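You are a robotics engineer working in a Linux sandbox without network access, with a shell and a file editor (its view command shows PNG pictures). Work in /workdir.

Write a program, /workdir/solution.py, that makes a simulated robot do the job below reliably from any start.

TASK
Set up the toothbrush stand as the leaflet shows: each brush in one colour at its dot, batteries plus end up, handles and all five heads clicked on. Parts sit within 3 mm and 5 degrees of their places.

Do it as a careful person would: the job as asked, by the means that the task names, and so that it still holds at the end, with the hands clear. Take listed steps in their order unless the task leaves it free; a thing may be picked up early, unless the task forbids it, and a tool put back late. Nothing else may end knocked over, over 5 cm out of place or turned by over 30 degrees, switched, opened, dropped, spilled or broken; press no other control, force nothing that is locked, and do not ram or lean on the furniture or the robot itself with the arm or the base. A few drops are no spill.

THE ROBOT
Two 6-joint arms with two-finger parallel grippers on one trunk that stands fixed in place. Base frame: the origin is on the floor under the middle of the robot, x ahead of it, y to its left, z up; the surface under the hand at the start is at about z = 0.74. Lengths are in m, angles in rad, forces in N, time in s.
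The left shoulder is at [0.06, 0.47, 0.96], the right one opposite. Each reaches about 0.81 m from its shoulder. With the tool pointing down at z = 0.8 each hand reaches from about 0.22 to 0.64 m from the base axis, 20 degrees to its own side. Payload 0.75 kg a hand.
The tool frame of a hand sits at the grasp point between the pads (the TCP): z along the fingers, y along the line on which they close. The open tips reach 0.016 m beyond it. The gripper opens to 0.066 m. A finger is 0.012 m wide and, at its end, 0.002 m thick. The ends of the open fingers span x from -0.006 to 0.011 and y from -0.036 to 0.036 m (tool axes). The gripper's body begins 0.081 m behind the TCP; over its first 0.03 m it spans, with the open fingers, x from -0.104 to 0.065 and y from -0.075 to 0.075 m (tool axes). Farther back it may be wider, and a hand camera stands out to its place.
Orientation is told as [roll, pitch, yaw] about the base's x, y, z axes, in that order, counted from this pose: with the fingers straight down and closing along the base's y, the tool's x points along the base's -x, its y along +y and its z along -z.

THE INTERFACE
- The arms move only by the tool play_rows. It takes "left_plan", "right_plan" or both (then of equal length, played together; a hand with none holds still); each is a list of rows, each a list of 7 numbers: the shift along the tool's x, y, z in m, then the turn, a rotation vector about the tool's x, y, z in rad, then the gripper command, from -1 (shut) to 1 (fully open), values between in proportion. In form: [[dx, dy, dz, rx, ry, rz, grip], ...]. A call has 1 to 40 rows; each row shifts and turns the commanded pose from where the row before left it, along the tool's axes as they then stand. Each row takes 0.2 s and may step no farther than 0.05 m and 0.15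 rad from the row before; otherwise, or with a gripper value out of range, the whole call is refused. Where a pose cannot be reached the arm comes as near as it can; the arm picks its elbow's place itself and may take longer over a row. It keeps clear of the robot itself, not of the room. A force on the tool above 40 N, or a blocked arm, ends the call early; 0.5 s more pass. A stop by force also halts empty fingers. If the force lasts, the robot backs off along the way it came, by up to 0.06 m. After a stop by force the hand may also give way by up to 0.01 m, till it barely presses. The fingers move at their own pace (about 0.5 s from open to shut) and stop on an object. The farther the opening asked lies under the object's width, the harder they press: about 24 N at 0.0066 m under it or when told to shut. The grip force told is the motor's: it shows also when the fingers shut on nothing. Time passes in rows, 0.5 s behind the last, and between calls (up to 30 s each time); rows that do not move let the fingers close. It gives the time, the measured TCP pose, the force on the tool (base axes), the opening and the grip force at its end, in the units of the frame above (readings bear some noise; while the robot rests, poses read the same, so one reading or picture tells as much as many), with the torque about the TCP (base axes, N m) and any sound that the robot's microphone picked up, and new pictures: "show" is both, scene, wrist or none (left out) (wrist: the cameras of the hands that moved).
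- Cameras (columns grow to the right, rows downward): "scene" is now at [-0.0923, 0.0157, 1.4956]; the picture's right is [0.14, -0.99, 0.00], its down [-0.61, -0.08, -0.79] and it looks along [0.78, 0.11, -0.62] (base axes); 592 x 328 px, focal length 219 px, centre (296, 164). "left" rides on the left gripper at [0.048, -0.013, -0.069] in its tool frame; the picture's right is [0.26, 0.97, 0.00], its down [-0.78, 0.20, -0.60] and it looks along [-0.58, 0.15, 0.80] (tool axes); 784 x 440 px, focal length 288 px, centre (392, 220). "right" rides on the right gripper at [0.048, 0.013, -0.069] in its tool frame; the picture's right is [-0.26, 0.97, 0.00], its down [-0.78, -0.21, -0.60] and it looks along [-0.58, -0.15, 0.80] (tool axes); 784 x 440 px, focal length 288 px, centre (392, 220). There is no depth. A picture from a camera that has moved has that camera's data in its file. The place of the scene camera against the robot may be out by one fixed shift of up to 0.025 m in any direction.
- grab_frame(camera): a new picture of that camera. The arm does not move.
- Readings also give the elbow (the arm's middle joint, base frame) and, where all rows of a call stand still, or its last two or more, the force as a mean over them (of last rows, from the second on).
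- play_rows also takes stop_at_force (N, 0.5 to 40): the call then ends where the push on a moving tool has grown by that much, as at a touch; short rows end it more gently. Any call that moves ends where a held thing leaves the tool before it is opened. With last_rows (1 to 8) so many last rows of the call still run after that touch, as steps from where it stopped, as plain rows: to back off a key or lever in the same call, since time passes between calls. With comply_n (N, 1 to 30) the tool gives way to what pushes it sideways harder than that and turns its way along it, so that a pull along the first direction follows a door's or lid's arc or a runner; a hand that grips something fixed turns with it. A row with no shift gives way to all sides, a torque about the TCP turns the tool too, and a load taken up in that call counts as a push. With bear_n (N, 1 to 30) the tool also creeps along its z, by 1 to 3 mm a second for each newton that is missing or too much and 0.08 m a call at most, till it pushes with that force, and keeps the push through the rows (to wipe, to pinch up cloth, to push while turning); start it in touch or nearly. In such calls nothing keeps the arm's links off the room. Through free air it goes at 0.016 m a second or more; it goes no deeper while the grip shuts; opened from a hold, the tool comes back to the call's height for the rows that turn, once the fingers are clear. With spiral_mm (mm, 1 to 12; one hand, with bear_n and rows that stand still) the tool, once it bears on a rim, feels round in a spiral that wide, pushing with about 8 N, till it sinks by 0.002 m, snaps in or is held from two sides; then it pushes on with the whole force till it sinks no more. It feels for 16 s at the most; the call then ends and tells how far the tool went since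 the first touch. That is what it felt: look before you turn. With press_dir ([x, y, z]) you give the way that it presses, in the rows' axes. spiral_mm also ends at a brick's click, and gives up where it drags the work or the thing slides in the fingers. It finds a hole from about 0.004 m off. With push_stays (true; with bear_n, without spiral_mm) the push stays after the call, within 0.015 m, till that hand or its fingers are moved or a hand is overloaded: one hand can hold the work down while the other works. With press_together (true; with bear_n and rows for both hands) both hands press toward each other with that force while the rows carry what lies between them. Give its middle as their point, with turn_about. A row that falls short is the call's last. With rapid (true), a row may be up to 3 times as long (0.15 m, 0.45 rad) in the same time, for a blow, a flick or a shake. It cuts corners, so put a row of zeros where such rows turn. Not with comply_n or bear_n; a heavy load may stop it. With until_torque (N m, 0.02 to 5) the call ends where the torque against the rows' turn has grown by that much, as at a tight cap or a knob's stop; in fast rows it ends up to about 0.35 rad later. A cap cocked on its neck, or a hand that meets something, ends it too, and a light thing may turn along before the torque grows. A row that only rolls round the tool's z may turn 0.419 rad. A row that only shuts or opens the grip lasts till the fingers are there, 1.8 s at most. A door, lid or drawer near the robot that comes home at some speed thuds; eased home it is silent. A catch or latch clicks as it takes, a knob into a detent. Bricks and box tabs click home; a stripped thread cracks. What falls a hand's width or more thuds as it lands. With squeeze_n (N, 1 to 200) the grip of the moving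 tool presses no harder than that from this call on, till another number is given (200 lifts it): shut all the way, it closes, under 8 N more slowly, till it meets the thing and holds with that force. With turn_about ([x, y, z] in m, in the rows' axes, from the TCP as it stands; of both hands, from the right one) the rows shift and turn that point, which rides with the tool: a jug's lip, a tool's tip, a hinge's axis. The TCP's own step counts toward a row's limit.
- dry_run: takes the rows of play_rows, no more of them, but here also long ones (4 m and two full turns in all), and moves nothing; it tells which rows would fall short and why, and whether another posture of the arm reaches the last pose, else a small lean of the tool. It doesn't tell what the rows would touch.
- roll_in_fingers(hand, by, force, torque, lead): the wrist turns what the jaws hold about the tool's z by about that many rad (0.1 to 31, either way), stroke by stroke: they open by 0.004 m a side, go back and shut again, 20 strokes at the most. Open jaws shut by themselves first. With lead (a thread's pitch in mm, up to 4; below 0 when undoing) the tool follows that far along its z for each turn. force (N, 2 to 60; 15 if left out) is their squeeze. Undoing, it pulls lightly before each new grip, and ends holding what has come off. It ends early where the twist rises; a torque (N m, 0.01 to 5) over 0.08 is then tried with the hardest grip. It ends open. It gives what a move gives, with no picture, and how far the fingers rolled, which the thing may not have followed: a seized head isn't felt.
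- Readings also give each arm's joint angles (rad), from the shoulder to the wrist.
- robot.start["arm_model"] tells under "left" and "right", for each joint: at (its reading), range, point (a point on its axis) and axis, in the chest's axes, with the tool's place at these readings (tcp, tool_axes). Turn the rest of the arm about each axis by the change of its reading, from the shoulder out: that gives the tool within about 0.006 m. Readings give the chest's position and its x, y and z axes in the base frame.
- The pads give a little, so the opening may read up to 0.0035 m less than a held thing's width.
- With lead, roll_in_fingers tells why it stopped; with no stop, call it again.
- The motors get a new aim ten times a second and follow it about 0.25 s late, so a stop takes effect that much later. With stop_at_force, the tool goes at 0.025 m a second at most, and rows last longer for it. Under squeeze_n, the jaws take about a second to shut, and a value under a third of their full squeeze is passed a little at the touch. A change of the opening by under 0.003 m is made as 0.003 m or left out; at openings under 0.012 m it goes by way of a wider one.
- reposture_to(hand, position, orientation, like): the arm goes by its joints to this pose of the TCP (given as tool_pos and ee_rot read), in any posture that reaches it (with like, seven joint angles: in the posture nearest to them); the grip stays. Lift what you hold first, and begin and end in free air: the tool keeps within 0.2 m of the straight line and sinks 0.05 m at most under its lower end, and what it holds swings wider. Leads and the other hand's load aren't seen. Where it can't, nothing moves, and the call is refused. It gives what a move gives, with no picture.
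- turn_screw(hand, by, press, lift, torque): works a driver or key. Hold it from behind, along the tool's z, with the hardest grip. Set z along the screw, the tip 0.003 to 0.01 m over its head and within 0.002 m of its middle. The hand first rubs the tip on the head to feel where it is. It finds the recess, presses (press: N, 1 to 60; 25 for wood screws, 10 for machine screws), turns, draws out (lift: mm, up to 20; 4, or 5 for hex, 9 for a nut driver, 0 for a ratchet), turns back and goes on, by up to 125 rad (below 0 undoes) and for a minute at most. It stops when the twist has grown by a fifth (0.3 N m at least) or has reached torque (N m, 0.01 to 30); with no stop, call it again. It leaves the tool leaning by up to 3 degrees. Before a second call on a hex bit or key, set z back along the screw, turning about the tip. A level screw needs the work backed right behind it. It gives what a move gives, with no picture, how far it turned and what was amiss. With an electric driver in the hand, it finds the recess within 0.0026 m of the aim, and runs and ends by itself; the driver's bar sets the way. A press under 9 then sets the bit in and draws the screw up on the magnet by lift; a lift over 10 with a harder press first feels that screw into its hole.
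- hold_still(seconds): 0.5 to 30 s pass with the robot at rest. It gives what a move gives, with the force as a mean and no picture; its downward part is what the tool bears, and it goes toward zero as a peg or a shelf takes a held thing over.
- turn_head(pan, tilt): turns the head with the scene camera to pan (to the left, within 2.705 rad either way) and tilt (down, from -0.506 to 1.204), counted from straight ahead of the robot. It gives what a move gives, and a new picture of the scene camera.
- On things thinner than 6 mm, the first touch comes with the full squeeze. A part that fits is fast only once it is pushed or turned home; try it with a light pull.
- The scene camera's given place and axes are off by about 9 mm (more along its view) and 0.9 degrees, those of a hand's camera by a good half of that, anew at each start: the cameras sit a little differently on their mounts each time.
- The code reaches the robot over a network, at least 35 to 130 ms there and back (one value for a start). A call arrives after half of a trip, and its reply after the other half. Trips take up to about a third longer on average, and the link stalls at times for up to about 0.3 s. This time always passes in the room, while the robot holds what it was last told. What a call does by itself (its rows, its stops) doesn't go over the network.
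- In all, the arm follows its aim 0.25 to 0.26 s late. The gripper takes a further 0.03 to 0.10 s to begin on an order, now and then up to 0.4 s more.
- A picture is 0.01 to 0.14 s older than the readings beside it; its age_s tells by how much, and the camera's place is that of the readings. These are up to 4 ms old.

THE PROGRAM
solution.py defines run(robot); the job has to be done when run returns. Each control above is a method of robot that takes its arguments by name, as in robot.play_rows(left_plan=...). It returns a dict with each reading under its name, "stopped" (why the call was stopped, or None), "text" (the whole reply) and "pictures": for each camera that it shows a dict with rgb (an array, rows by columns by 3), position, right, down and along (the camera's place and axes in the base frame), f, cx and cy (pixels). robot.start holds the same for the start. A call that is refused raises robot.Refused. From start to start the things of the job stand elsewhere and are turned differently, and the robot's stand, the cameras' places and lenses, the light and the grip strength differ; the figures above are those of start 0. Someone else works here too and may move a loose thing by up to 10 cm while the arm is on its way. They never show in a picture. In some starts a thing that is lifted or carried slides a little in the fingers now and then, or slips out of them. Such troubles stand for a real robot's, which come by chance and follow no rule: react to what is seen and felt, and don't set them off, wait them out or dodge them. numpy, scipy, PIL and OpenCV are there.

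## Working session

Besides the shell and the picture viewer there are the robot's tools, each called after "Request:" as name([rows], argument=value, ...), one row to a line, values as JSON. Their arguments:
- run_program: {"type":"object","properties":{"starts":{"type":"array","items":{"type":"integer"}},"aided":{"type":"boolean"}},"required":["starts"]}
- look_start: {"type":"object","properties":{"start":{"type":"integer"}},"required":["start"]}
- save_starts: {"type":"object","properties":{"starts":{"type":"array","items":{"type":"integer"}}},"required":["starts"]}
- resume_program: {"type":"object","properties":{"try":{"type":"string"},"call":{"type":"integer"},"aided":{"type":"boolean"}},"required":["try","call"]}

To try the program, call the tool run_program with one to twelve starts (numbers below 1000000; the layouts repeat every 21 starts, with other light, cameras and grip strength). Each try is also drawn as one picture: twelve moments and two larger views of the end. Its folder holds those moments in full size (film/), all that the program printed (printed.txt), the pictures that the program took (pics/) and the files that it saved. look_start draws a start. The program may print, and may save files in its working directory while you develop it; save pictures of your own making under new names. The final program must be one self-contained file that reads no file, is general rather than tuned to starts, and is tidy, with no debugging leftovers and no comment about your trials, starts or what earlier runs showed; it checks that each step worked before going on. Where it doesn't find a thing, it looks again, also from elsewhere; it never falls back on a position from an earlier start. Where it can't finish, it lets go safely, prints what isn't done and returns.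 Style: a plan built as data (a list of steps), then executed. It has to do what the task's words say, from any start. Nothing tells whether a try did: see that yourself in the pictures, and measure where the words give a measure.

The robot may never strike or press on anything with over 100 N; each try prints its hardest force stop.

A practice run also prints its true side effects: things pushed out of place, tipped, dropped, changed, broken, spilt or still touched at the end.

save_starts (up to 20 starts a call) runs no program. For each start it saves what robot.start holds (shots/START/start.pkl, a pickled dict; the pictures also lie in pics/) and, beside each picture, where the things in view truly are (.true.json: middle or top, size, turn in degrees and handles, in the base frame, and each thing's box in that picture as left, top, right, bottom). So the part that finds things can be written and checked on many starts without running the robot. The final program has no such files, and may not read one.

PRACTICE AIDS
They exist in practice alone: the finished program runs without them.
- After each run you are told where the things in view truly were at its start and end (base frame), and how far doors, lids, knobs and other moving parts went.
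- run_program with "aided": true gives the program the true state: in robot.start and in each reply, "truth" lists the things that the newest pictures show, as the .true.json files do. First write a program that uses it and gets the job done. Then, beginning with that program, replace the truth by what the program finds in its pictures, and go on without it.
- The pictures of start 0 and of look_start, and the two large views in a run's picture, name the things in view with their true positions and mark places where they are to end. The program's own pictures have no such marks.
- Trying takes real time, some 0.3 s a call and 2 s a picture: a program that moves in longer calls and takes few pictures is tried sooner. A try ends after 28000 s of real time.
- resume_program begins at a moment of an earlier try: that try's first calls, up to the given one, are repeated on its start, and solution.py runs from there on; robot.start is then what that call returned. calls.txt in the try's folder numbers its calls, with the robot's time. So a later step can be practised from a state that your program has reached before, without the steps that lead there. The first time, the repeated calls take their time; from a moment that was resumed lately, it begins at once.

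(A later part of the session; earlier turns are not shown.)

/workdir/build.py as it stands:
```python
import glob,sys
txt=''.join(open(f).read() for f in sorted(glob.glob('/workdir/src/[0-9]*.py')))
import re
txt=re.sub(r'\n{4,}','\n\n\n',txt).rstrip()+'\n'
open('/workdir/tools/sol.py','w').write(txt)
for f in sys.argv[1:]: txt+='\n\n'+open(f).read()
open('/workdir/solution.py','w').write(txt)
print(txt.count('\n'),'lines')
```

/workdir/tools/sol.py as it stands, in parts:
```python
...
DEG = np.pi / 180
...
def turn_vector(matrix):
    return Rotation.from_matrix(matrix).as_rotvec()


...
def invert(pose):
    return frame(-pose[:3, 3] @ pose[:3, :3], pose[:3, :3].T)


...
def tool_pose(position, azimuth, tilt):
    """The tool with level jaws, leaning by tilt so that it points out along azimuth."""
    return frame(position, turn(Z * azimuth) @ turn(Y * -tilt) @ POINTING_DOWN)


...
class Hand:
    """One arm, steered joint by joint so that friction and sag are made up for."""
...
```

```bash
cd /workdir; cat src/65_eyes.py src/78_slide.py
```

```text
# ---------------------------------------------------------- finding things

ROUND = ("case", "battery", "ring", "cup")
SLIM = ("battery", "handle", "head")
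RESTING = doubt((6, 6, 2), (0.4, 0.4, 12))
# Height of the patch of colour by which a part is first noticed.
PATCH_HEIGHT = {"battery": 35 * MM, "handle": 12 * MM, "tube": 68 * MM, "head": 30 * MM}
AROUND = np.array([X, Y, -X, -Y]) * 7 * MM


def patch_of(part):
    return Z * PATCH_HEIGHT.get(part.kind, part.shape.middle[2])


def resting_poses(part, fallen):
    """Poses about the origin in which a part can rest: upright, or else fallen over."""
    if not fallen:
        yaws = [0] if part.kind in ROUND else range(0, 360 if part.kind != "hood" else 180, 30)
        return [level(0, 0, 0, yaw * DEG) for yaw in yaws]
    rolls = {"hood": (0, 90), "head": (90, 180, 270), "handle": (0, 90, 180, 270)}
    poses, skin = [], part.shape.skin - part.shape.middle
    for roll in rolls.get(part.kind, (0,)):
        leans = [turn(X * pitch * DEG) @ turn(Z * roll * DEG) for pitch in range(80, 101)]
        lean = max(leans, key=lambda rotation: (skin @ rotation[2]).min())
        poses += [frame(rotation=turn(Z * yaw * DEG) @ lean) for yaw in range(0, 360, 20)]
    poses.append(frame(rotation=turn(X * np.pi)))
    return [shifted(pose, -Z * (part.shape.skin @ pose[2, :3]).min()) for pose in poses]


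class Eyes:
    """Keeps the workplace's map true to the pictures."""

    def __init__(self, place):
        self.place = place
        self.calibration = Calibration(place.hands)

    def first_glance(self):
        """Places stand and leaflet roughly, from the head's camera."""
        place = self.place
        picture = place.robot.turn_head(pan=0.0, tilt=0.8)["pictures"]["scene"]
        axes = np.array([picture["right"], picture["down"], picture["along"]]).T
        view = View(picture, frame(picture["position"], Rotation.from_matrix(axes).as_matrix()),
                    np.ones(3) * WHITE)
        self.find_leaflet([view])
        ground = Ground((0.1, 0.9), (-0.55, 0.6), 0.008)
        white = ground.evidence([view], "white", TABLE + 0.02)
        _, x, y, yaw = ground.best_place([(white, slab_pattern(STAND, 0.035))],
                                         np.arange(0, 180, 4) * DEG, 0.24)
        place.stand.pose = level(x, y, TABLE, yaw)

    def find_leaflet(self, views):
        def foot_line(points):
            across, back = np.abs(points[..., 0]), points[..., 1]
            return ((across < 0.21) * (np.abs(back - 0.07) < 0.07) * 1.0
                    - (across < 0.21) * (np.abs(back + 0.02) < 0.02) * 2.0
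                    - (np.abs(across - 0.27) < 0.04) * (np.abs(back) < 0.03))

        ground = Ground((0.45, 1.15), (-0.7, 0.8), 0.008)
        _, x, y, yaw = ground.best_place([(ground.evidence(views, "white", TABLE), foot_line)],
                                         np.arange(-135, -44, 3) * DEG, 0.32)
        self.place.leaflet.pose = level(x, y, TABLE, yaw)

    def spot_stand(self, view, shift, swing, flips=(0,)):
        """Fits the stand in a view, within about a shift and a swing of where it was."""
        stand, top = self.place.stand, TABLE + STAND_TOP * MM
        ground = Ground(*(stand.pose[:2, 3:] + np.array([-1, 1]) * (shift + 0.22)), 0.004)
        layers = [(ground.evidence([view], "white", top), slab_pattern(STAND))] * 3
        layers += [(np.maximum(ground.evidence([view], colour, top), 0),
                    spot_pattern(SOCKET_X[colour] * MM, -29 * MM, 6 * MM)) for colour in COLOURS]
        yaws = yaw_of(stand.pose) + np.arange(-swing, swing + DEG, 3 * DEG)
        fits = []
        for flip in flips:
            _, x, y, yaw = ground.best_place(layers, yaws + flip, 0.22)
            fits += [fit(stand.at(level(x, y, TABLE, yaw)), [view], doubt(20, 4), reach,
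                         self.place.things(stand)) for reach in (12, 24)]
        fits = [found for found in fits if found.match > 0.6 and found.agreeing(COLOURS) > 0.6]
        return max(fits, key=lambda found: found.match, default=None)

    @staticmethod
    def balance(view, pose):
        """Takes the stand's top for the camera's white."""
        points = carry(pose, np.array([(x, y, STAND_TOP) for x in range(-180, 181, 3)
                                       for y in range(-39, 40, 3)]) * MM)
        rgb = sample(view.raw, view.pixels(points[view.shows(points)])).astype(float)
        lit = rgb[(rgb.max(1) < CLIPPED) & (rgb.min(1) > 0.45 * np.median(rgb))]
        if len(lit) > 60:
            tint = np.median(lit / lit.mean(1, keepdims=True), axis=0)
            brightness = np.percentile((rgb / tint).max(1), 70)
            view.hand.white += 0.5 * (tint * brightness - view.hand.white)

    def calibrate(self):
        """Looks at the stand from many postures of both arms; gives the views."""
        place, calibration, views = self.place, self.calibration, []
        for hand in place.hands:
            tools = place.viewpoints(hand, place.stand.middle, (0.23, 0.28, 0.33))
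            tools = list(calibration.telling(hand, tools, place.stand.middle, 10))
            while tools:
                nearest = np.abs(hand.arm.joints(np.array(tools)) - hand.joints).max(1).argmin()
                views.append(place.look_from(hand, tools.pop(nearest)))
                found = self.spot_stand(views[-1], 0.05, 12 * DEG, (0, np.pi))
                if found:
                    if not calibration.places:
                        calibration.new_place(found.pose)
                    calibration.add(views[-1], found)
                    self.balance(views[-1], found.pose)
                    place.stand.pose = calibration.place
            calibration.note_fingers(hand, [view for view in views if view.hand is hand])
        if len(calibration.sightings) < 6:
            raise Trouble("the stand was not found")
        for reach in (14, 7, 4):
            calibration.solve()
            place.stand.pose, calibration.sightings = calibration.place, []
            views = [view.hand.view(view.picture, view.reading, view.opening) for view in views]
            for view in views:
                found = fit(place.stand, [view], doubt(reach / 2, reach / 12), reach)
                if found.match > 0.6:
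                    calibration.note(view, found)
        calibration.solve()
        place.stand.pose = calibration.place
        return [view.hand.view(view.picture, view.reading, view.opening) for view in views]

    def views_of(self, thing, views, count=3):
        """The views that show a thing best."""
        others = self.place.things(thing)
        near = [view for view in views if view.shows(thing.middle[None])[0]]

        def cost(view):
            end_on = angle_between(view.eye - thing.middle, thing.pose[:3, 2]) < 20 * DEG
            return length(view.eye - thing.middle) * (1 + (end_on and thing.kind in SLIM))

        return sorted(sorted(near, key=cost)[:2 * count], key=lambda view: cost(view)
                      / (0.05 + Outline(view, thing, others).share))[:count]

    def confirm(self, thing, views, prior=RESTING):
        """Fits a thing to its best views; gives how well they bear it out, and its pose."""
        near, things = self.views_of(thing, views), self.place.things()
        if not near:
            return 0, thing.pose
        pose = fit(thing, near, prior, 8, things).pose
        fits = [fit(thing.at(pose), [view], doubt(2.5, 1), 5, things) for view in near]
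        merits = [found.merit(thing) for found in fits]
        counts = np.array([found.count for found in fits])
        return merits @ counts / (counts.sum() + 10), pose

    def table(self, cell, around=None, radius=0.17):
        """A map of what the hands can reach, or of the part of it around a point."""
        ground = Ground((0.18, 0.85), (-0.72, 0.8), cell)
        ground.open = np.min([length(ground.xy - hand.arm.shoulder[:2])
                              for hand in self.place.hands], axis=0) < 0.82
        if around is not None:
            ground.open &= length(ground.xy - around[:2]) < radius
        if self.place.leaflet.pose is not None:
            across, back, _ = localise(self.place.leaflet.pose, ground.at(TABLE)).transpose(2, 0, 1)
            ground.open &= (back < 0.01) | (np.abs(across) > 0.2)
        return ground

    def chart_table(self, views):
        """Notes the rectangle of the table's top."""
        ground = Ground((0.1, 0.7), (-0.9, 0.95), 0.01)
        top = ground.evidence(views, "table", TABLE) > 0.3
        top = cv2.morphologyEx(top.astype(np.uint8), cv2.MORPH_OPEN, disc(2))
        _, labels, stats, _ = cv2.connectedComponentsWithStats(
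            cv2.morphologyEx(top, cv2.MORPH_CLOSE, disc(3)))
        top = labels == 1 + stats[1:, 4].argmax()
        self.table_top = cv2.convexHull(ground.xy[top].astype(np.float32))

    def on_table(self, ground):
        return np.array([[cv2.pointPolygonTest(self.table_top, point, True) > 0.05
                          for point in row] for row in ground.xy.tolist()])

    def refind_stand(self):
        """Finds the stand after it was slid, with both cameras."""
        place, calibration, fresh = self.place, self.calibration, True
        for hand in sorted(place.hands, key=lambda hand: hand.parked):
            tools = place.viewpoints(hand, place.stand.middle, (0.22, 0.27))
            for tool in calibration.telling(hand, tools, place.stand.middle, 2):
                view = place.look_from(hand, tool)
                found = self.spot_stand(view, 0.05, (30 if fresh else 6) * DEG)
                if found:
                    if fresh:
                        calibration.new_place(found.pose)
                    calibration.add(view, found)
                    place.put(place.stand, calibration.place)
                    fresh = False
        if fresh:
            raise Trouble("the stand was not found")

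    def search(self, thing, where):
        """Looks for a thing that is not where it was: nearby first, then everywhere."""
        if thing is self.place.stand:
            return self.refind_stand()
        thing.carrier = thing.seat = None
        self.place.put(thing, None)
        if not (self.survey([], [thing], where) or self.survey([], [thing])):
            raise Trouble(f"the {thing.name} was not found")

    def find_board(self, board, seats, views, around):
        """Finds a board by its wood and its filled seats, and the coloured parts in those."""
        place, ground = self.place, self.table(0.004, around, 0.26)
        wood = ground.evidence(views, "wood", TABLE + board.shape.height) * ground.open
        for other in place.things(board):
            wood[other.distance(ground.at(TABLE + 0.01)) < 0] = -1
        parts = [part for part in place.parts if part.carrier is board]
        fresh = [part for part in parts if part.seat is None]

        def spots(points):
            away = np.min([length(points[..., :2] - seat[:2, 3]) for seat in seats], axis=0)
            return (away < 0.028) * 0.25 - (away < 0.012) * 1.25

        layers = [(wood, slab_pattern(board.shape))] * 2 + [(wood, spots)] * bool(fresh)
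        score, x, y, yaw = ground.best_place(layers, np.arange(0, 360, 3) * DEG, 0.15)
        if score < 0.3:
            return

        def sign(part, pose):
            return evidence(views, part.colour, carry(pose, patch_of(part) + AROUND)).sum()

        def signs(pose):
            return sum(max(sign(part, pose @ seat) for seat in
                           (seats if part in fresh else [part.seat])) for part in parts)

        pose = max((level(x, y, TABLE, yaw + quarter * np.pi / 2) for quarter in
                    range(0, 4, 1 if board is place.handle_board else 2)), key=signs)
        place.put(board, self.confirm(board.at(pose), views, doubt((3, 3, 1), (0.2, 0.2, 2)))[1])
        for part in fresh:
            seat = max(seats, key=lambda seat: sign(part, board.pose @ seat))
            part.merit = self.confirm(part.at(board.pose @ seat), views,
                                      doubt((4, 4, 1), (0.2, 0.2, 2)))[0]
            if part.merit > 0.25:
                part.seat, part.pose = seat, board.pose @ seat

    def floor(self, points):
        """Height of the table, or of a board or the stand, under points."""
        heights = np.full(points.shape[:-1], TABLE)
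        for thing in self.place.things():
            if thing.kind in ("board", "stand"):
                heights[thing.distance(points * [1, 1, 0] + Z * (TABLE + MM)) < 0] += thing.shape.height
        return heights

    def hunches(self, colour, height, views, around):
        """Unexplained points, at a height over the floor, that show a colour from all sides."""
        ground = self.table(0.004, around)
        points = ground.at(self.floor(ground.at(TABLE)) + height)
        signs = np.full(ground.open.shape, -1, np.float32)
        views = [copy.copy(view) for view in views]
        for view in views:
            known = np.zeros_like(view.free)
            for thing in self.place.things():
                if thing.colour == colour and thing.kind != "stand":
                    view.hull(carry(thing.pose, thing.shape.skin), known)
            view.free = view.free & (1 - cv2.dilate(known, disc(4)))
        signs[ground.open] = evidence(views, colour, points[ground.open])
        likely = signs > -0.6
        for thing in self.place.things():
            signs[likely] -= 2 * (thing.distance(points[likely]) < 0.005)
        signs = cv2.GaussianBlur(np.maximum(signs, -1), (0, 0), 1)
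        for _ in range(4):
            peak = np.unravel_index(signs.argmax(), signs.shape)
            if signs[peak] < -0.5:
                return
            away = length(points - points[peak])
            weights = np.maximum(signs - signs[peak] + 0.3, 0) * (away < 0.04)
            yield np.tensordot(weights, points, 2) / weights.sum()
            signs[away < 0.025] = -1

    def find_part(self, part, views, around=None):
        """Looks for a part, upright or fallen, wherever its colour shows."""
        best, things = (0.33 if part.kind == "battery" else 0.42, None), self.place.things()
        for fallen in (False, True):
            poses = resting_poses(part, fallen)
            prior = doubt((8, 8, 2), (3, 3, 15)) if fallen else RESTING
            for point in self.hunches(part.colour, carry(poses[0], patch_of(part))[2], views, around):
                guesses = [part.at(shifted(pose, (point - carry(pose, patch_of(part))) * [1, 1, 0]
                                           + Z * self.floor(point))) for pose in poses]
                near = self.views_of(guesses[0], views, 2)
                fits = [fit(guess, near, prior, 8, things) for guess in guesses if near]
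                for rough in sorted(fits, key=lambda found: -found.match)[:3]:
                    merit, pose = self.confirm(part.at(rough.pose), views, prior)
                    merit -= 0.12 * (1 - pose[2, 2])
                    if merit > best[0] and all(thing.distance(part.at(pose).middle) > 0
                                               for thing in things):
                        best = (merit, pose)
                if best[0] > 0.62:
                    break
            if best[0] > 0.62:
                break
        part.merit, part.pose = best
        if part.pose is not None:
            part.carrier = None
        if part.kind == "tube" and part.pose is not None:
            self.read_tube(part, views)

    def read_tube(self, tube, views):
        """Turns the tube's pose so that its print lies on the front."""
        print_area = np.array([(x, -9, z) for x in range(-6, 7) for z in range(52, 72)]) * MM
        sides = []
        for pose in (tube.pose, tube.pose @ level(0, 0, 0, np.pi)):
            points, inks = carry(pose, print_area), []
            for view in views:
                if (angle_between(view.eye - tube.middle, -pose[:3, 1]) < 65 * DEG
                        and length(view.eye - tube.middle) < 0.45 and view.shows(points).all()
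                        and not hidden(points[::37], view.eye, self.place.things(tube)).any()):
                    rgb = sample(view.rgb, view.pixels(points))
                    inks.append(np.std(rgb[:, 1] / (rgb[:, 0] + 0.02)))
            sides.append((np.median(inks) if inks else 0.045, pose))
        tube.inks = [side[0] for side in sides]
        tube.pose = max(sides, key=lambda side: side[0])[1]

    def interpret(self, views, wanted, around, last_round):
        """Finds what it can of the wanted things."""
        place = self.place
        for board, seats in ((place.handle_board, HANDLE_HOLES), (place.peg_board, RING_POSTS)):
            if any(thing.pose is None and board in (thing, thing.carrier) for thing in wanted):
                self.find_board(board, seats, views, around)
        for part in wanted:
            if part.pose is None and part in place.parts and (last_round or not part.carrier):
                self.find_part(part, views, around)

    def survey(self, views, wanted, around=None):
        """Looks over the table, more closely each round, till the wanted things are found."""
        place, views = self.place, list(views)
        grid = Ground((0.27, 0.82), (-0.66, 0.76), 0.03).xy.reshape(-1, 2)
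        cells = np.c_[grid, np.full(len(grid), TABLE + 0.03)]
        cells = cells[np.min([length(grid - hand.arm.shoulder[:2]) for hand in place.hands], 0) < 0.8]
        if around is not None:
            cells = cells[length(cells[:, :2] - around[:2]) < 0.16]
        spots = cells[np.all(np.round(cells[:, :2] / 0.03) % (4 if around is None else 2) == 0, 1)]

        def seen(view, limit):
            return (view.shows(cells) & (length(cells - view.eye) < limit)
                    & ~hidden(cells, view.eye, place.things()))

        for limit, times in ((0.42, 1), (0.36, 2), (0.30, 3)):
            options = []
            for hand in place.hands:
                probe = copy.copy(hand.open_view)
                for spot in spots:
                    for tool in place.viewpoints(hand, spot, [limit - 0.1], swings=(-50, 0, 50)):
                        probe.pose = tool @ hand.mount
                        options.append((hand, tool, seen(probe, limit)))
            count = sum(seen(view, limit).astype(int) for view in views) + np.zeros(len(cells))
            chosen = []
            while options:
                gains = [(shown & (count < times)).sum() for _, _, shown in options]
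                if max(gains) < 4:
                    break
                chosen.append(options.pop(int(np.argmax(gains))))
                count += chosen[-1][2]
            for hand, tool, _ in sorted(chosen, key=lambda o: (o[0].parked, o[0].side, o[1][1, 3])):
                views.append(place.look_from(hand, tool))
            if around is None:
                self.find_leaflet(views)
                self.chart_table(views)
            self.interpret(views[::-1], wanted, around, times == 3)
            if all(thing.pose is not None for thing in wanted):
                return True
        return False



# --------------------------------------------------------- sliding the stand

# Walls of the stand that the jaws can pinch: x, y, the tool's azimuth, width
# and how deep the fingertips go (mm and degrees).
WALLS = [(-128, 0, 90, 32, 8), (-17.5, 0, 90, 31, 8), (181.4, 0, 90, 18, 6),
         (146, 34.6, 0, 16.5, 6), (146, -34.6, 0, 16.5, 6)]
WALL_MARGIN = 8 * MM
FRICTION_RADIUS = 0.14
STRIDE = 0.02


@dataclass
class Drag:
    """Strokes that slide the stand, each as (wall, its poses on the way)."""
    cost: float
    end: np.ndarray
    strokes: list
    swept: frozenset


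def levels(places):
    """Poses on the table for rows of (x, y, yaw)."""
    poses = np.zeros((*places.shape[:-1], 4, 4)) + np.eye(4)
    cos, sin = np.cos(places[..., 2]), np.sin(places[..., 2])
    poses[..., :2, :2] = np.stack([cos, -sin, sin, cos], -1).reshape(*cos.shape, 2, 2)
    poses[..., :2, 3], poses[..., 2, 3] = places[..., :2], TABLE
    return poses


def wall_grasps(wall):
    x, y, azimuth, _, depth = wall
    return np.array([tool_pose(np.array([x, y, STAND_TOP - depth + 2.5 * np.sin(tilt * DEG)]) * MM,
                               (azimuth + flip) * DEG, tilt * DEG) @ frame(-FINGERTIP)
                     for tilt in (12, 0, 24) for flip in (0, 180)])


class Slider:
    """Finds where the stand has to be for the hands to do all steps, and a way there."""

    def __init__(self, place):
        self.place, self.rated = place, {}
        self.grasps = {part.kind: Grasps(place, part) for part in kit()}

    def stretch(self, pose):
        """A quick measure of how far the arms have to reach with the stand in a pose."""
        far = {name: [length(carry(pose, X * x * MM)[:2] - hand.arm.shoulder[:2])
                      for hand in self.place.hands] for name, x in SOCKET_X.items()}
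        over = [min(far["tube"]) - 0.58, min(far["cup"]) - 0.62, min(far["hood"]) - 0.58,
                *(far[colour][0] - 0.68 for colour in COLOURS),
                *(far[colour][1] - 0.69 for colour in COLOURS)]
        return 12 * np.maximum(over, 0).sum()

    def trouble(self, pose):
        """What the steps would cost beyond the usual with the stand in a pose."""
        stand = self.place.stand.at(pose)
        parts, total = finished(stand), 0
        fixtures = [stand, *(thing for thing in self.place.things() if thing.kind == "leaflet")]
        for number in (18, 17, 19, 16, 12, 14, 0, 2, 6, 8, 9):
            part = parts[number]
            costs = self.grasps[part.kind].costs(part.pose, fixtures + parts[:number], True)
            costs = costs.reshape(2, -1).min(1)
            sources = [other.middle for other in self.place.things() if other.kind == part.kind]
            nearer = int(np.mean(sources, axis=0)[1] < 0.1) if sources else 0
            total += max(0, min(costs[nearer], costs.min() + RELAY.get(part.kind, 0.2)) - 0.6)
            if total > 9:
                break
        return total

    def strokes(self, drag):
        """The drags that are one straight pull on one wall longer."""
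        things = self.place.things(self.place.stand)
        outlines = [carry(thing.pose, thing.shape.skin[thing.shape.skin[:, 2] < 0.05][::4]
                          if thing.upright else thing.shape.skin[::4]) for thing in things]
        ways = np.array([turn(Z * angle * DEG)[:2, 0] for angle in range(0, 360, 15)])
        for wall in WALLS:
            places, path = np.tile(drag.end, (len(ways), 1)), []
            for _ in range(9):
                path.append(places)
                arm = levels(places)[:, :2, :2] @ np.array(wall[:2]) * MM
                spin = ((arm[:, 0] * ways[:, 1] - arm[:, 1] * ways[:, 0])
                        / (FRICTION_RADIUS ** 2 + (arm ** 2).sum(1)))
                places = places + STRIDE * np.c_[ways - spin[:, None] * arm[:, ::-1] * [-1, 1], spin]
            path = np.stack(path, 1)
            poses = levels(path)
            tools = poses[:, :, None] @ wall_grasps(wall)
            reached = np.array([hand.arm.leeway(tools.reshape(-1, 4, 4)).reshape(tools.shape[:3])
                                for hand in self.place.hands]) > 0.15
            fine = np.logical_and.accumulate(reached & (length(tools[..., :2, 3]) > 0.24), axis=2)
            fine = fine.any((0, 3)) & (path[..., 0] - 0.19 * np.abs(np.cos(path[..., 2])) > 0.2)
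            fine &= path[..., 0] > 0.35
            hits = []
            for thing, outline in zip(things, outlines):
                local = (outline[:, :2] - path[:, :, None, :2]) @ poses[:, :, :2, :2]
                gaps = length(np.maximum(np.abs(local) - STAND.high[:2], 0)).min(-1)
                hits.append(np.logical_or.accumulate(gaps < np.minimum(gaps[:, :1] - MM, 0.016), 1))
                if thing.kind in ("board", "leaflet"):
                    fine &= ~hits[-1]
            for way, count in zip(*np.nonzero(np.logical_and.accumulate(fine, axis=1))):
                swept = drag.swept | {thing for thing, hit in zip(things, hits) if hit[way, count]}
                if count > 1:
                    yield Drag(drag.cost + 0.25 + 0.04 * count + 0.4 * len(swept - drag.swept),
                               path[way, count], [*drag.strokes, (wall, poses[way, :count + 1])],
                               swept)

    def hold(self, stroke, things):
        """The hand and grasp that clear the things best during a stroke, with the gap."""
        wall, poses = stroke
        best, balls = (-1, None, None), gripper_balls(wall[3] * MM + 2 * WALL_MARGIN)
        for hand, grasp in itertools.product(self.place.hands, wall_grasps(wall)):
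            tools = poses @ grasp
            if hand.arm.leeway(tools).min() > 0.15:
                tools = np.array([*tools, *shifted(tools[[0, -1]], Z * 0.04)])
                gap = min(self.place.clearance(tools, balls, things, table=False).min(), 0.02)
                if gap > best[0]:
                    best = (gap, hand, grasp)
        return best

    def plan(self):
        """The best drag of up to three strokes, which may be none."""
        stand = self.place.stand
        start = Drag(0, np.r_[stand.pose[:2, 3], yaw_of(stand.pose)], [], frozenset())
        cells, fresh = {None: start}, [start]

        def promise(drag):
            return drag.cost + self.stretch(levels(drag.end))

        for _ in range(3):
            grown = {}
            for drag in (longer for drag in fresh for longer in self.strokes(drag)):
                cell = tuple(np.round(drag.end / (0.03, 0.03, 10 * DEG)))
                if cell not in cells or drag.cost < cells[cell].cost:
                    cells[cell] = grown[cell] = drag
            fresh = sorted(grown.values(), key=promise)[:120:3]
        best, rated = (self.trouble(stand.pose) - 0.3, start), 0
        for drag in sorted(cells.values(), key=promise):
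            if drag.cost >= best[0]:
                continue
            fixed = [thing for thing in self.place.things(stand) if thing not in drag.swept]
            if all(self.hold(stroke, fixed)[0] > 0.008 for stroke in drag.strokes):
                best = min(best, (drag.cost + self.trouble(levels(drag.end)), drag),
                           key=lambda choice: choice[0])
                rated += 1
                if rated > (25 if best[0] < 6 else 80):
                    break
        self.cost = best[0]
        return best[1]
```

```bash
cd /workdir; cat src/40_vision.py; cat tools/x_log.py tools/x5.py tools/dbg.py
```

```text
# ------------------------------------------------------------------ vision

CLIPPED = 250
EDGE_SPACING = 4
# Colour: hue from, hue to (degrees), then ramps for saturation up, saturation
# down, brightness up and brightness down; brightness is 1 for the lit stand.
ANY = (-2, -1)
NEVER = (9, 8)
PALETTE = {
    "red": (-3, 17, (0.19, 0.27), NEVER, (0.08, 0.14), NEVER),
    "pink": (-62, -3, (0.06, 0.10), NEVER, (0.08, 0.14), NEVER),
    "green": (92, 165, (0.08, 0.13), NEVER, (0.06, 0.12), NEVER),
    "blue": (195, 232, (0.13, 0.19), NEVER, (0.06, 0.12), NEVER),
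    "yellow": (34, 58, (0.22, 0.28), NEVER, (0.08, 0.14), NEVER),
    "wood": (28, 52, (0.07, 0.11), (0.29, 0.24), (0.30, 0.45), NEVER),
    "table": (8, 29, (0.03, 0.06), (0.3, 0.25), (0.05, 0.1), (0.95, 0.8)),
    "clear": (175, 245, (0.01, 0.035), (0.22, 0.17), (0.15, 0.25), NEVER),
    "white": (-360, 360, ANY, (0.11, 0.06), (0.25, 0.45), NEVER),
    "side": (-360, 360, ANY, (0.11, 0.06), (0.25, 0.45), NEVER),
    "steel": (-360, 360, ANY, (0.13, 0.07), (0.08, 0.2), NEVER),
    "black": (-360, 360, ANY, (0.14, 0.08), ANY, (0.36, 0.22)),
    "finger": (-360, 360, ANY, NEVER, ANY, (0.5, 0.25)),
    "shade": (-360, 360, ANY, NEVER, ANY, NEVER),
}


def likeness(rgb, colour, lenient=False):
    """How much, from 0 to 1, white-balanced pixels look like a colour.

    A lenient rating allows for glare, shade and light thrown back by other things.
    """
    low, high, *ramps = PALETTE[colour]
    if lenient:
        ramps = np.array(ramps) * [[0.5], [1.4], [0.5], [1.5]]
    red, green, blue = np.moveaxis(rgb, -1, 0)
    total = red + green + blue + 0.08
    warm, yellow = (red - (green + blue) / 2) / total, 0.866 * (green - blue) / total
    hue = (np.degrees(np.arctan2(yellow, warm)) + 80) % 360 - 80
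    saturation, brightness = np.hypot(warm, yellow), rgb.max(-1)
    score = ramp(np.minimum(hue - low, high - hue), -3, 3)
    for value, ends in zip((saturation, saturation, brightness, brightness), ramps):
        score = score * ramp(value, *ends)
    return score.astype(np.float32)


class View:
    """A picture with the pose of its camera."""

    def __init__(self, picture, pose, white):
        self.picture, self.raw = picture, picture["rgb"]
        rgb = (self.raw / white).astype(np.float32)
        self.rgb = np.where(self.raw < CLIPPED, rgb, rgb.max(-1, keepdims=True))
        self.focal = picture["f"]
        self.centre = np.array([picture["cx"], picture["cy"]]) - 0.5
        self.pose = pose
        self.free = np.zeros(self.raw.shape[:2], np.uint8)
        self.free[2:-2, 2:-2] = 1
        self.maps = {}

    @property
    def eye(self):
        return self.pose[:3, 3]

    def pixels(self, points):
        local = localise(self.pose, points)
        return local[..., :2] / np.maximum(local[..., 2:], 0.002) * self.focal + self.centre

    def on_plane(self, pixels, z):
        """Where the rays through these pixels come down to a height."""
        flat = (np.asarray(pixels) - self.centre) / self.focal
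        rays = np.concatenate([flat, 1 + 0 * flat[..., :1]], -1) @ self.pose[:3, :3].T
        return self.eye + rays * (z - self.eye[2]) / np.minimum(rays[..., 2:], -1e-3)

    def map(self, colour):
        if colour not in self.maps:
            self.maps[colour] = likeness(cv2.GaussianBlur(self.rgb, (0, 0), 0.7), colour)
        return self.maps[colour]

    def shows(self, points):
        return sample(self.free, self.pixels(points)) > 0

    def hull(self, points, canvas=None):
        """Paints the convex outline of some points."""
        canvas = np.zeros_like(self.free) if canvas is None else canvas
        corners = np.clip(self.pixels(points), -2e4, 2e4) * 8
        return cv2.fillConvexPoly(canvas, cv2.convexHull(corners.astype(np.int32)), 1, shift=3)

    def hide_fingers(self, tool, opening):
        fingers = np.zeros_like(self.free)
        for side in (-1, 1):
            corners = carry(tool, finger_points(opening, side))
            for first in range(0, len(corners) - 4, 4):
                self.hull(corners[first:first + 8], fingers)
        dark = cv2.morphologyEx((self.map("black") > 0.5).astype(np.uint8),
                                cv2.MORPH_OPEN, disc(2))
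        fingers = cv2.erode(fingers, disc(9)) | (cv2.dilate(fingers, disc(16)) & dark)
        self.free &= 1 - cv2.dilate(fingers, disc(3))


def disc(radius):
    return cv2.getStructuringElement(cv2.MORPH_ELLIPSE, (2 * radius + 1,) * 2)


def sample(image, pixels):
    """The image's values at any pixel positions; zero outside it."""
    count = pixels.size // 2
    grid = np.zeros((count // 256 + 1, 256, 2), np.float32)
    grid.reshape(-1, 2)[:count] = np.clip(pixels, -9, 9999).reshape(-1, 2)
    values = cv2.remap(image, grid, None, cv2.INTER_LINEAR).reshape(-1, *image.shape[2:])
    return values[:count].reshape(pixels.shape[:-1] + image.shape[2:])


def hidden(points, eye, things):
    """Which points lie behind or inside one of the things."""
    blocked = np.zeros(len(points), bool)
    rays, reach = unit(eye - points), length(eye - points)
    for thing in things:
        along = ((thing.middle - points) * rays).sum(1)
        miss = length(points + rays * along[:, None] - thing.middle)
        live = np.flatnonzero((miss < thing.shape.radius) & ~blocked)
        run = np.maximum(along[live] - thing.shape.radius, 1.2 * MM)
        end = np.minimum(along + thing.shape.radius, reach)
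        while len(live):
            gap = thing.distance(points[live] + rays[live] * run[:, None])
            blocked[live[(gap < -0.3 * MM) & (run < end[live])]] = True
            run = run + np.clip(0.7 * gap, 1.5 * MM, 20 * MM)
            going = ~blocked[live] & (run < end[live])
            live, run = live[going], run[going]
    return blocked


class Outline:
    """The visible edge points of a thing in a view, kept in its own or another frame."""

    def __init__(self, view, thing, others=(), relative=np.eye(4)):
        self.view = view
        eye = localise(thing.pose, view.eye)
        spacing = EDGE_SPACING * length(view.eye - thing.middle) / view.focal
        edges = [edge for loft in thing.shape.lofts for edge in loft.outline(eye, spacing)]
        colours = np.concatenate([[edge[0]] * len(edge[1]) for edge in edges] or [[]])
        points, along, inward = (np.vstack([edge[i] for edge in edges] or [np.zeros((0, 3))])
                                 for i in (1, 2, 3))
        world = carry(thing.pose, points)
        seen = view.shows(world)
        seen[seen] = ~hidden(world[seen], view.eye, [thing, *others])
        self.share = seen.sum() / max(len(seen), 1)
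        self.colours, self.points = colours[seen], carry(relative, points[seen])
        self.along, self.inward = (unit(way[seen]) @ relative[:3, :3].T for way in (along, inward))

    def search(self, pose, reach, credit):
        """Looks across each edge, reach pixels either way, for the true edge.

        Credit is what a sharp edge counts for even where its colour is wrong.
        """
        view = self.view
        pixels = view.pixels(carry(pose, self.points))
        along, inward = (view.pixels(carry(pose, self.points + 0.1 * MM * way)) - pixels
                         for way in (self.along, self.inward))
        along = unit(along)
        out = np.c_[-along[:, 1], along[:, 0]]
        self.out = out = out * -np.sign((out * inward).sum(1))[:, None]
        stride = 0.5 if reach < 8 else 1.0
        offsets = stride * np.arange(-int(reach / stride) - 6, int(reach / stride) + 7)
        line = pixels[:, None] + offsets[:, None] * out[:, None]
        rgb = sum(sample(view.rgb, line + k * along[:, None]) for k in (-1, 0, 1)) / 3
        like = np.zeros(rgb.shape[:2])
        for colour in set(self.colours):
            rows = self.colours == colour
            like[rows] = 0.4 * likeness(rgb[rows], colour) + 0.6 * likeness(rgb[rows], colour, True)

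        def moved(values, by):
            return values[:, 6 + by:values.shape[1] - 6 + by]

        inside, outside = (sum(moved(like, way * k) for k in (3, 4, 5)) / 3 for way in (-1, 1))
        change = length(moved(rgb, 1) - moved(rgb, -1)) / (length(moved(rgb, 0)) + 0.2)
        free = sample(view.free, line)
        score = (np.sqrt(change) * np.maximum(inside * (1 - 0.6 * outside), credit)
                 * moved(free, -2) * moved(free, 2))
        near = np.exp(-0.5 * (offsets[6:-6] / reach) ** 2)
        best, rows = np.argmax(score * near, axis=1), np.arange(len(pixels))
        window = rgb[rows[:, None], best[:, None] + 6 + np.arange(-4, 5)]
        contrast = unit(window[:, -1] + window[:, -2] - window[:, 0] - window[:, 1])
        slope = np.maximum((np.diff(window, axis=1) * contrast[:, None]).sum(-1), 0) ** 2
        middle = slope @ np.arange(-3.5, 4) / (slope.sum(1) + 1e-12)
        self.found = pixels + (offsets[best + 6] + stride * middle)[:, None] * out
        rivals = np.where(out @ out.T > 0.7, cdist(self.found, pixels), np.inf)
        own = length(self.found - pixels) < rivals.min(1, initial=np.inf) + 1
        self.weight = ramp(score[rows, best], 0.06, 0.25) * own

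    def misfit(self, pose):
        """Pixels from the model's edges to the found ones, and their slope by a nudge."""
        world = carry(pose, self.points)
        local = localise(self.view.pose, world)
        depth = np.maximum(local[:, 2:], 0.002)
        slope = np.c_[self.out, -(self.out * local[:, :2] / depth).sum(1)]
        slope = slope * self.view.focal / depth @ self.view.pose[:3, :3].T
        return (((self.found - self.view.pixels(world)) * self.out).sum(1),
                np.c_[slope, np.cross(world - pose[:3, 3], slope)])


@dataclass
class Fit:
    pose: np.ndarray
    information: np.ndarray
    match: float
    count: int
    share: float
    outlines: list = field(repr=False)
    agreed: np.ndarray = field(repr=False)

    def agreeing(self, colours):
        """The share of the edges of these colours that the pictures bear out."""
        chosen = np.concatenate([np.isin(outline.colours, colours) for outline in self.outlines])
        return self.agreed[chosen].sum() / max(chosen.sum(), 8)

    def merit(self, thing):
        return np.sqrt(self.match * self.agreeing([thing.colour]))


def doubt(shift, tilt, pose=np.eye(4)):
    """Information matrix for spreads (mm, degrees) along a pose's axes."""
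    axes = np.kron(np.eye(2), pose[:3, :3])
    spread = np.r_[np.ones(3) * shift * MM, np.ones(3) * tilt * DEG]
    return axes @ np.diag(spread ** -2.0) @ axes.T


def fit(thing, views, prior, reach, others=(), guess=None, riders=(), credit=0):
    """Fits the edges of a thing and its riders to the views, within a prior about its pose."""
    trial = thing.at(thing.pose if guess is None else guess)
    others = [other for other in others if other not in riders and (
        other.shape is not thing.shape or length(other.middle - thing.middle) > 8 * MM)]
    places = [np.eye(4), *(invert(thing.pose) @ rider.pose for rider in riders)]
    reaches = [reach * 0.6 ** k for k in range(9) if reach * 0.6 ** k > 3] + [3, 2.5]
    for number, reach in enumerate(reaches):
        if number in (0, 2, len(reaches) - 1):
            group = [one.at(trial.pose @ place) for one, place in zip([thing, *riders], places)]
            outlines = [Outline(view, one, [*others, *(two for two in group if two is not one)], place)
                        for view in views for one, place in zip(group, places)]
        for outline in outlines:
            outline.search(trial.pose, reach, credit)
        weight = np.concatenate([outline.weight for outline in outlines])
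        scale = max(0.6, reach / 4)
        for _ in range(3):
            errors, slopes = (np.concatenate(parts) for parts in
                              zip(*(outline.misfit(trial.pose) for outline in outlines)))
            trust = weight / (1 + (errors / scale) ** 2) / (1.5 * scale) ** 2
            information = slopes.T @ (slopes * trust[:, None])
            pull = slopes.T @ (trust * errors) + prior @ step_between(trial.pose, thing.pose)
            trial.pose = nudged(trial.pose, np.linalg.solve(information + prior, pull))
    agreed = weight * (np.abs(errors) < 1.3)
    return Fit(trial.pose, information, agreed.sum() / max(len(agreed), 1), len(agreed),
               max(outline.share for outline in outlines), outlines, agreed)


def track(thing, view, prior, guesses, others=(), riders=()):
    """The best of several fits to one view of a thing that is known to be about there."""
    def worth(found):
        step = step_between(thing.pose, found.pose)
        return found.match + 0.3 * found.agreeing(COLOURS) - 0.01 * step @ prior @ step

    return max((fit(thing, [view], prior, reach, others, guess, riders, 0.3 * (reach < 7))
                for guess, reach in guesses), key=worth)


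def evidence(views, colour, points):
    """From -1 (something else) over 0 (unseen) to 1 (that colour) for each point."""
    total, seen = 0, 0
    for view in views:
        pixels = view.pixels(points)
        weight = sample(view.free, pixels) * (0.35 / length(points - view.eye)) ** 2
        total, seen = total + weight * (2 * sample(view.map(colour), pixels) - 1), seen + weight
    return ((total - 0.05) / (seen + 0.1)).astype(np.float32)


class Ground:
    """A map of the table seen from above."""

    def __init__(self, xs, ys, cell):
        self.cell = cell
        self.xy = np.stack(np.meshgrid(np.arange(*xs, cell), np.arange(*ys, cell),
                                       indexing="ij"), -1)

    def at(self, z):
        return np.dstack([self.xy, z + 0 * self.xy[..., 0]])

    def evidence(self, views, colour, z):
        return evidence(views, colour, self.at(z))

    def best_place(self, layers, yaws, span):
        """The (score, x, y, yaw) at which patterns best match their evidence.

        A layer is an evidence map and a function giving weights at local points.
        """
        half = int(span / self.cell)
        steps = np.arange(-half, half + 1) * self.cell
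        grid = np.stack(np.meshgrid(steps, steps, [0], indexing="ij"), -1)[:, :, 0]
        best = (-np.inf,)
        for yaw in yaws:
            local, score = grid @ turn(Z * yaw), 0
            for signs, pattern in layers:
                weights = pattern(local).astype(np.float32)
                score = score + cv2.filter2D(signs, -1, weights / np.abs(weights).sum(),
                                             borderType=cv2.BORDER_CONSTANT) / len(layers)
            cell = np.unravel_index(score.argmax(), score.shape)
            best = max(best, (score[cell], *self.xy[cell], yaw))
        return best


def slab_pattern(shape, rim=0.02):
    """Weights for a slab's top: for its colour within, against it all round."""
    def pattern(points):
        gap = shape.distance(points + Z * shape.height)
        return 1.0 * (gap <= 0) - (gap > 4 * MM) * (gap < rim)
    return pattern


def spot_pattern(x, y, radius):
    return lambda points: 1.0 * (length(points - [x, y, 0]) < radius)

import pickle as _pk, time as _tm
class Recorder:
    def __init__(s,robot):
        s._r=robot;s.start=robot.start;s.Refused=robot.Refused;s.calls=[];REC.append(s);s.shot=None
    def __getattr__(s,name):
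        def call(**k):
            r=getattr(s._r,name)(**k);s.calls.append((name,k,r));s.shot=len(s.calls)-1;return r
        return call
    def save(s,extra=None): _pk.dump((s.start,s.calls,(extra,NOTES)),open('log.pkl','wb'))

NOTES=[]
def NOTE(tag,thing,view,found,step):
    print(f'  [{REC[0].shot}]{tag} {thing.name} m{found.match:.2f}/{found.merit(thing):.2f} n{found.count}',(step[:3]*1e3).round(1),(step[3:]/DEG).round(1))
    NOTES.append((tag,thing.name,REC[0].shot,view.pose,view.tool,view.opening,view.hand.white.copy(),found.pose))
REC=[]
def told(r,name):
    return [(t['centre'],t['yaw'],t['tilt']) for t in r.get('truth') or [] if name(t['name'])]
def TRUTH(hand,part,stand):
    T=REC[0].calls[REC[0].shot][2].get('truth') or []
    st=[t for t in T if 'stand' in t['name']]
    if not st:return
    S=level(*st[0]['centre'][:2],TABLE,st[0]['yaw']*DEG);want=localise(stand.pose,part.middle)
    c=[t for t in T if part.kind in t['name'] and 'board' not in t['name'] and (part.kind!='battery' or t['name']=='battery')]
    if not c:return
    t=min(c,key=lambda t:length(localise(S,np.array(t['centre']))-want))
    print('TRUE',t['name'],((localise(S,np.array(t['centre']))-want)*1e3).round(1),'yaw',wrap(t['yaw']-st[0]['yaw'],360),'tilt',t['tilt'],'stand',st[0]['centre'][:2],st[0]['yaw'])
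def CLOCK():
    t=[c[2].get('t') for c in REC[0].calls[-5:] if c[2].get('t')]
    return f'call {len(REC[0].calls)} t{t[-1] if t else 0:.0f} cpu{_tm.process_time():.0f}'
def SAVE(job,step):
    print('MARK',PLAN.index(step),len(REC[0].calls))
_Job=Job
class Job(_Job):
    def run(s):
        try:super().run()
        finally:s.place.robot.save([(t.name,t.pose) for t in s.place.things()])
_run=run
def run(robot):
    np.set_printoptions(precision=2,suppress=True,linewidth=190);_run(Recorder(robot));print('END',CLOCK())
from sol import *
import json,pickle,time,glob
np.set_printoptions(precision=2,suppress=True,linewidth=190)
MOUNT0={'left':frame([0.0478,-0.0128,-0.0697],turn([-0.5436,-0.4187,1.2645])),'right':frame([0.0478,0.0128,-0.0697],turn([-0.4485,-0.5825,1.7595]))}
OFF={'left':np.array([13.93,7.22,1.53,-25.42,14.93,33.08])*1e-3,'right':np.array([30.83,-3.47,-2.36,-75.26,-20.06,29.41])*1e-3}
MO={'left':np.array([-2.41,-5.92,4.3,7.03,-4.31,1.94])*1e-3,'right':np.array([-0.03,-0.71,1.73,-1.4,-1.3,1.19])*1e-3}
SH={'left':np.array([2.08,-.99,2.4])*1e-3,'right':np.array([-.14,0,-4.87])*1e-3}
def told(d): return frame(d['position'],Rotation.from_matrix(np.array([d['right'],d['down'],d['along']]).T).as_matrix())
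def load17(n,run='010_start17'):
    h=n.split('_')[1];d=json.load(open(f'/workdir/runs/{run}/pics/{n}.json'));d['rgb']=cv2.imread(f'/workdir/runs/{run}/pics/{n}.png')[...,::-1]
    a=Arm(h);T=shifted(a.tool(a.joints(told(d)@invert(MOUNT0[h]))+OFF[h]),SH[h]);v=View(d,T@nudged(MOUNT0[h],MO[h]),np.ones(3)*195);v.hide_fingers(T,.066);v.tool=T;return v
def draw(v,fits,sc=3,box=None,pad=20,flip=True,gain=190,size=None):
    im=np.clip(v.rgb[...,::-1]*gain*1.2,0,255).astype('u1');im[v.free==0]=im[v.free==0]//2+np.array([50,0,50],'u1')
    if not isinstance(fits,list):fits=[fits]
    O=[(f,o) for f in fits for o in f.outlines if o.view is v]
    if box is None:
        u=np.vstack([v.pixels(carry(f.pose,o.points)) for f,o in O]+[np.zeros((0,2))])
        box=(0,0,im.shape[1],im.shape[0]) if not len(u) else (*np.maximum(u.min(0)-pad,0).astype(int),*np.minimum(u.max(0)+pad,im.shape[1::-1]).astype(int))
    x0,y0,x1,y1=box
    if size:sc=min(size[0]/(x1-x0),size[1]/(y1-y0))
    im=cv2.resize(im[y0:y1,x0:x1],None,fx=sc,fy=sc,interpolation=cv2.INTER_CUBIC)
    P=lambda u:tuple(np.round((u-[x0,y0]+.5)*sc-.5).astype(int))
    for f,o in O:
        u=v.pixels(carry(f.pose,o.points));e=o.misfit(f.pose)[0]
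        for a,b,w,r in zip(u,o.found,o.weight,e):
            if w>.3:cv2.line(im,P(a),P(b),(0,255,255))
            cv2.circle(im,P(a),1,(0,255,0) if w>.3 and abs(r)<1.3 else (0,0,255),-1)
    return im[::-1,::-1].copy() if flip else im
def label(im,t,y=12):
    cv2.putText(im,t,(3,y),0,.42,(0,0,0),3);cv2.putText(im,t,(3,y),0,.42,(255,255,255),1);return im
def sheet(ims,out='a',W=1600):
    rows=[[]]
    for i in ims:
        if sum(j.shape[1] for j in rows[-1])+i.shape[1]>W and rows[-1]:rows.append([])
        rows[-1].append(i)
    R=[]
    for r in rows:
        H=max(i.shape[0] for i in r);R.append(np.hstack([cv2.copyMakeBorder(i,0,H-i.shape[0],0,0,0) for i in r]))
    W=max(r.shape[1] for r in R);cv2.imwrite(f'/workdir/view/{out}.png',np.vstack([cv2.copyMakeBorder(r,0,0,0,W-r.shape[1],0) for r in R]))
class Lazy(dict):
    def __init__(s,d,f):super().__init__(d);s.f=f
    def __missing__(s,k):
        if k!='rgb':raise KeyError(k)
        return cv2.imread(s.f)[...,::-1].copy()
class Replay:
    Refused=KeyError
    def __init__(s,run):
        s.start,s.calls,s.extra=pickle.load(open(glob.glob(f'/workdir/runs/{run}/log.pkl')[0],'rb'));s.shots=[];last=s.start;s.truth={}
        F=iter(sorted(glob.glob(f'/workdir/runs/{run}/pics/*.png'),key=lambda f:int(f.split('/')[-1].split('_')[0]))[3:])
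        for i,(n,k,r) in enumerate(s.calls):
            for c,p in (r.get('pictures') or {}).items():
                if 'rgb' not in p:r['pictures'][c]=Lazy(p,next(F))
        for i,(n,k,r) in enumerate(s.calls):
            if n=='grab_frame':s.shots.append((k['camera'],last,r,i))
            else:last=r
        for r in[s.start]+[c[2] for c in s.calls]:
            for t in r.get('truth') or []:s.truth[(t['name'],tuple(t['centre']))]=t
    def grab_frame(s,camera):return s.cur
    def turn_head(s,**k):return [c[2] for c in s.calls if c[0]=='turn_head'][0]
    def view(s,w,i):
        c,last,r,_=s.shots[i];h=w.hands[c=='right'];h.reply=last;s.cur=r;return h.look()
def recal(r,n=20):
    w=Workplace(r);e=Eyes(w);e.first_glance();it=iter(range(999));lf=w.look_from
    w.look_from=lambda h,t:r.view(w,next(it));e.calibration.telling=lambda h,tools,p,c:tools[:sum(s[0]==h.side for s in r.shots[:n])]
    V=e.calibrate();return w,e,V
def report(w,r,first=True):
    out=[];T=list(r.truth.values());st=[t for t in T if 'stand' in t['name']][0];off=w.stand.pose[:2,3]-st['centre'][:2]
    for p in w.parts:
        if p.pose is None:out.append('MISSING '+p.name);continue
        c=[t for t in T if (p.kind in t['name'] and (p.colour not in COLOURS or p.colour in t['name']) and 'board' not in t['name'] and (p.kind!='battery' or t['name']=='battery'))]
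        if not c:continue
        t=min(c,key=lambda t:length(p.middle-t['centre']));d=(p.middle-t['centre']-np.r_[off,0])*1e3;dy=0 if p.kind in ROUND else wrap(yaw_of(p.pose)/DEG-t['yaw'],180 if p.kind=='hood' else 360)
        if (length(d)>7 or abs(dy)>5 or p.upright!=(t['tilt']<10)) and not(p.kind=='head' and len(c)<5 and length(d)>30):out.append(f"{p.name} {d.round()} yaw{dy:.0f} up{p.upright}")
    return out
def cached(run,n=24):
    import os
    f=f'/tmp/cal_{run}.pkl';r=Replay(run)
    if not os.path.exists(f):
        w,e,V=recal(r,n);pickle.dump((e.calibration.errors,e.calibration.places,[h.white for h in w.hands],w.leaflet.pose),open(f,'wb'))
    er,pl,wh,lf=pickle.load(open(f,'rb'));w=Workplace(r);e=Eyes(w);e.calibration.errors=er;e.calibration.places=pl;w.stand.pose=e.calibration.place;w.leaflet.pose=lf
    for h,x,a in zip(w.hands,er,wh):h.arm.offsets=x[:6].copy();h.mount=nudged(CAMERA_MOUNT[h.side],x[6:]);h.white=a
    return r,w,e,[r.view(w,i) for i in range(len(r.shots))]
def hsb(rgb):
    red,green,blue=np.moveaxis(rgb,-1,0);total=red+green+blue+0.08
    warm,yellow=(red-(green+blue)/2)/total,0.866*(green-blue)/total
    return np.stack([(np.degrees(np.arctan2(yellow,warm))+80)%360-80,np.hypot(warm,yellow),rgb.max(-1)],-1)
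def truething(w,t):
    n=t['name'];k=[p for p in w.parts if p.kind in n and (p.colour not in COLOURS or p.colour in n) and (p.kind!='battery' or n=='battery')]
    if not k or 'board' in n:return None
    p=k[0];R=level(0,0,0,t['yaw']*DEG);return p.at(shifted(R,np.array(t['centre'])-carry(R,p.shape.middle)))
class Stub:
    Refused=KeyError
    def __init__(s,n):s.start=pickle.load(open(f'/workdir/shots/{n}/start.pkl','rb'))
def truths(s):
    T={}
    for c in['scene','left','right']:
        for t in json.load(open(f'/workdir/shots/{s}/pics/000_{c}.true.json'))['things']:T[(t['name'],tuple(t['centre']))]=t
    return list(T.values())
def world(s):
    w=Workplace(Stub(s));T=truths(s);L=lambda t,z=TABLE:level(*t['centre'][:2],z,t['yaw']*DEG)
    w.stand.pose=L([t for t in T if 'stand' in t['name']][0]);w.leaflet.pose=level(.75,w.stand.pose[1,3]*.5,TABLE,-np.pi/2)
    for t in T:
        x=truething(w,t)
        if x and x.kind!='head':
            p=[p for p in w.parts if p.name==x.name and p.pose is None][0];p.pose=x.pose
            if t['tilt']>45:
                q=resting_poses(p,True)[2];p.pose=shifted(q,np.r_[t['centre'][:2],TABLE]-carry(q,p.shape.middle)*[1,1,0])
    def mid(k):
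        P=[p.pose for p in w.parts if p.kind==k and p.pose is not None];return np.mean([p[:3,3] for p in P],0),yaw_of(P[0]),len(P)
    c,y,n=mid('handle');w.handle_board.pose=level(*c[:2],TABLE,y)@level(0,-.058,0)
    c,y,n2=mid('ring');w.peg_board.pose=level(*c[:2],TABLE,y+np.pi)@level(0,.028,0)
    for h,peg in zip([p for p in w.parts if p.kind=='head'],HEAD_PEGS):h.pose=w.peg_board.pose@peg
    return w
def topview(w,S=290,txt=''):
    im=np.full((int(.75*S),int(1.35*S),3),255,'u1');px=lambda p:np.c_[(.75-p[:,1])*S,(.9-p[:,0])*S].astype(np.int32)
    for y in(.47,-.47):cv2.circle(im,tuple(px(np.array([[.06,y]]))[0].tolist()),int(.6*S),(200,200,200),1)
    C=dict(pink=(200,100,255),green=(0,160,0),blue=(255,0,0),yellow=(0,200,230),red=(0,0,255),clear=(255,200,100),wood=(150,210,230),white=(170,170,170))
    for t in w.things():
        cv2.fillConvexPoly(im,cv2.convexHull(px(carry(t.pose,t.shape.skin))),C[t.colour])
        if t.kind=='stand':
            for k,x in SOCKET_X.items():cv2.circle(im,tuple(px(carry(t.pose,np.array([[x*MM,-.015,0]])))[0].tolist()),3,C.get(k,(0,0,0)),-1)
    cv2.rectangle(im,(0,0),im.shape[1::-1],(0,0,0),1);return label(im,txt)
def describe(m):
    z=m.grasp[:3,2];T=m.goal@m.grasp
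    return f"{m.hand.side[0].upper()}{np.degrees(np.arccos(-z[2]))*(1 if m.grasp[2,0]<.01 else -1):.0f}@{np.degrees(np.arctan2(-T[0,1],T[1,1])):.0f}w{m.width*1e3:.0f}={m.cost:.1f}"
def noted(run,only=None):
    r=Replay(run);K={p.name:p for p in kit()};K.update({t.name:t for t in Workplace(r).fixtures});out={}
    for tag,name,i,pose,tool,op,white,fp in r.extra[1]:
        if only is not None and i not in only:continue
        if i not in out:
            v=View(list(r.calls[i][2]['pictures'].values())[0],pose,white);v.tool=tool;v.opening=op;v.hide_fingers(tool,op);v.reply=r.calls[i][2];out[i]=(v,[])
        out[i][1].append((tag,K[name].at(fp)))
    return r,out
def refit(v,L,reach=3):return [fit(t,[v],doubt(1e-3,1e-3),reach,[u for _,u in L]) for _,t in L]
```

```bash
cd /workdir; cat > tools/x6.py <<'EOF'
def run(robot):
    import pickle
    out=[]
    for side in ("left","right"):
        h=Hand(robot,side);T0=h.tool
        for z in (0.76,0.86):
          for y in (-0.15,-0.05,0.05,0.15,0.27):
            y=y*h.arm.sign
            for az,tilt in [(0,0),(60,0),(-60,0),(120,0),(-120,0),(0,30),(-45,30),(-90,30),(45,30),(90,30),(-45,50),(0,-30)]:
                az=az*h.arm.sign
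                tools=[tool_pose((x,y,z),az*DEG,tilt*DEG) for x in np.arange(0.44,0.10,-0.01)]
                rows=[];b=T0
                for t in tools:
                    s=invert(b)@t;rows.append([*s[:3,3].tolist(),*turn_vector(s[:3,:3]).tolist(),1.0]);b=t
                try:r=robot.dry_run(**{side+"_plan":rows})
                except robot.Refused as e:r={'text':'REF '+str(e)}
                out.append((side,y,z,az,tilt,r['text']))
    pickle.dump(out,open('probe.pkl','wb'))
    for o in out[12:16]:print(o)
EOF
python build.py tools/x6.py
```

```text
2426 lines
```

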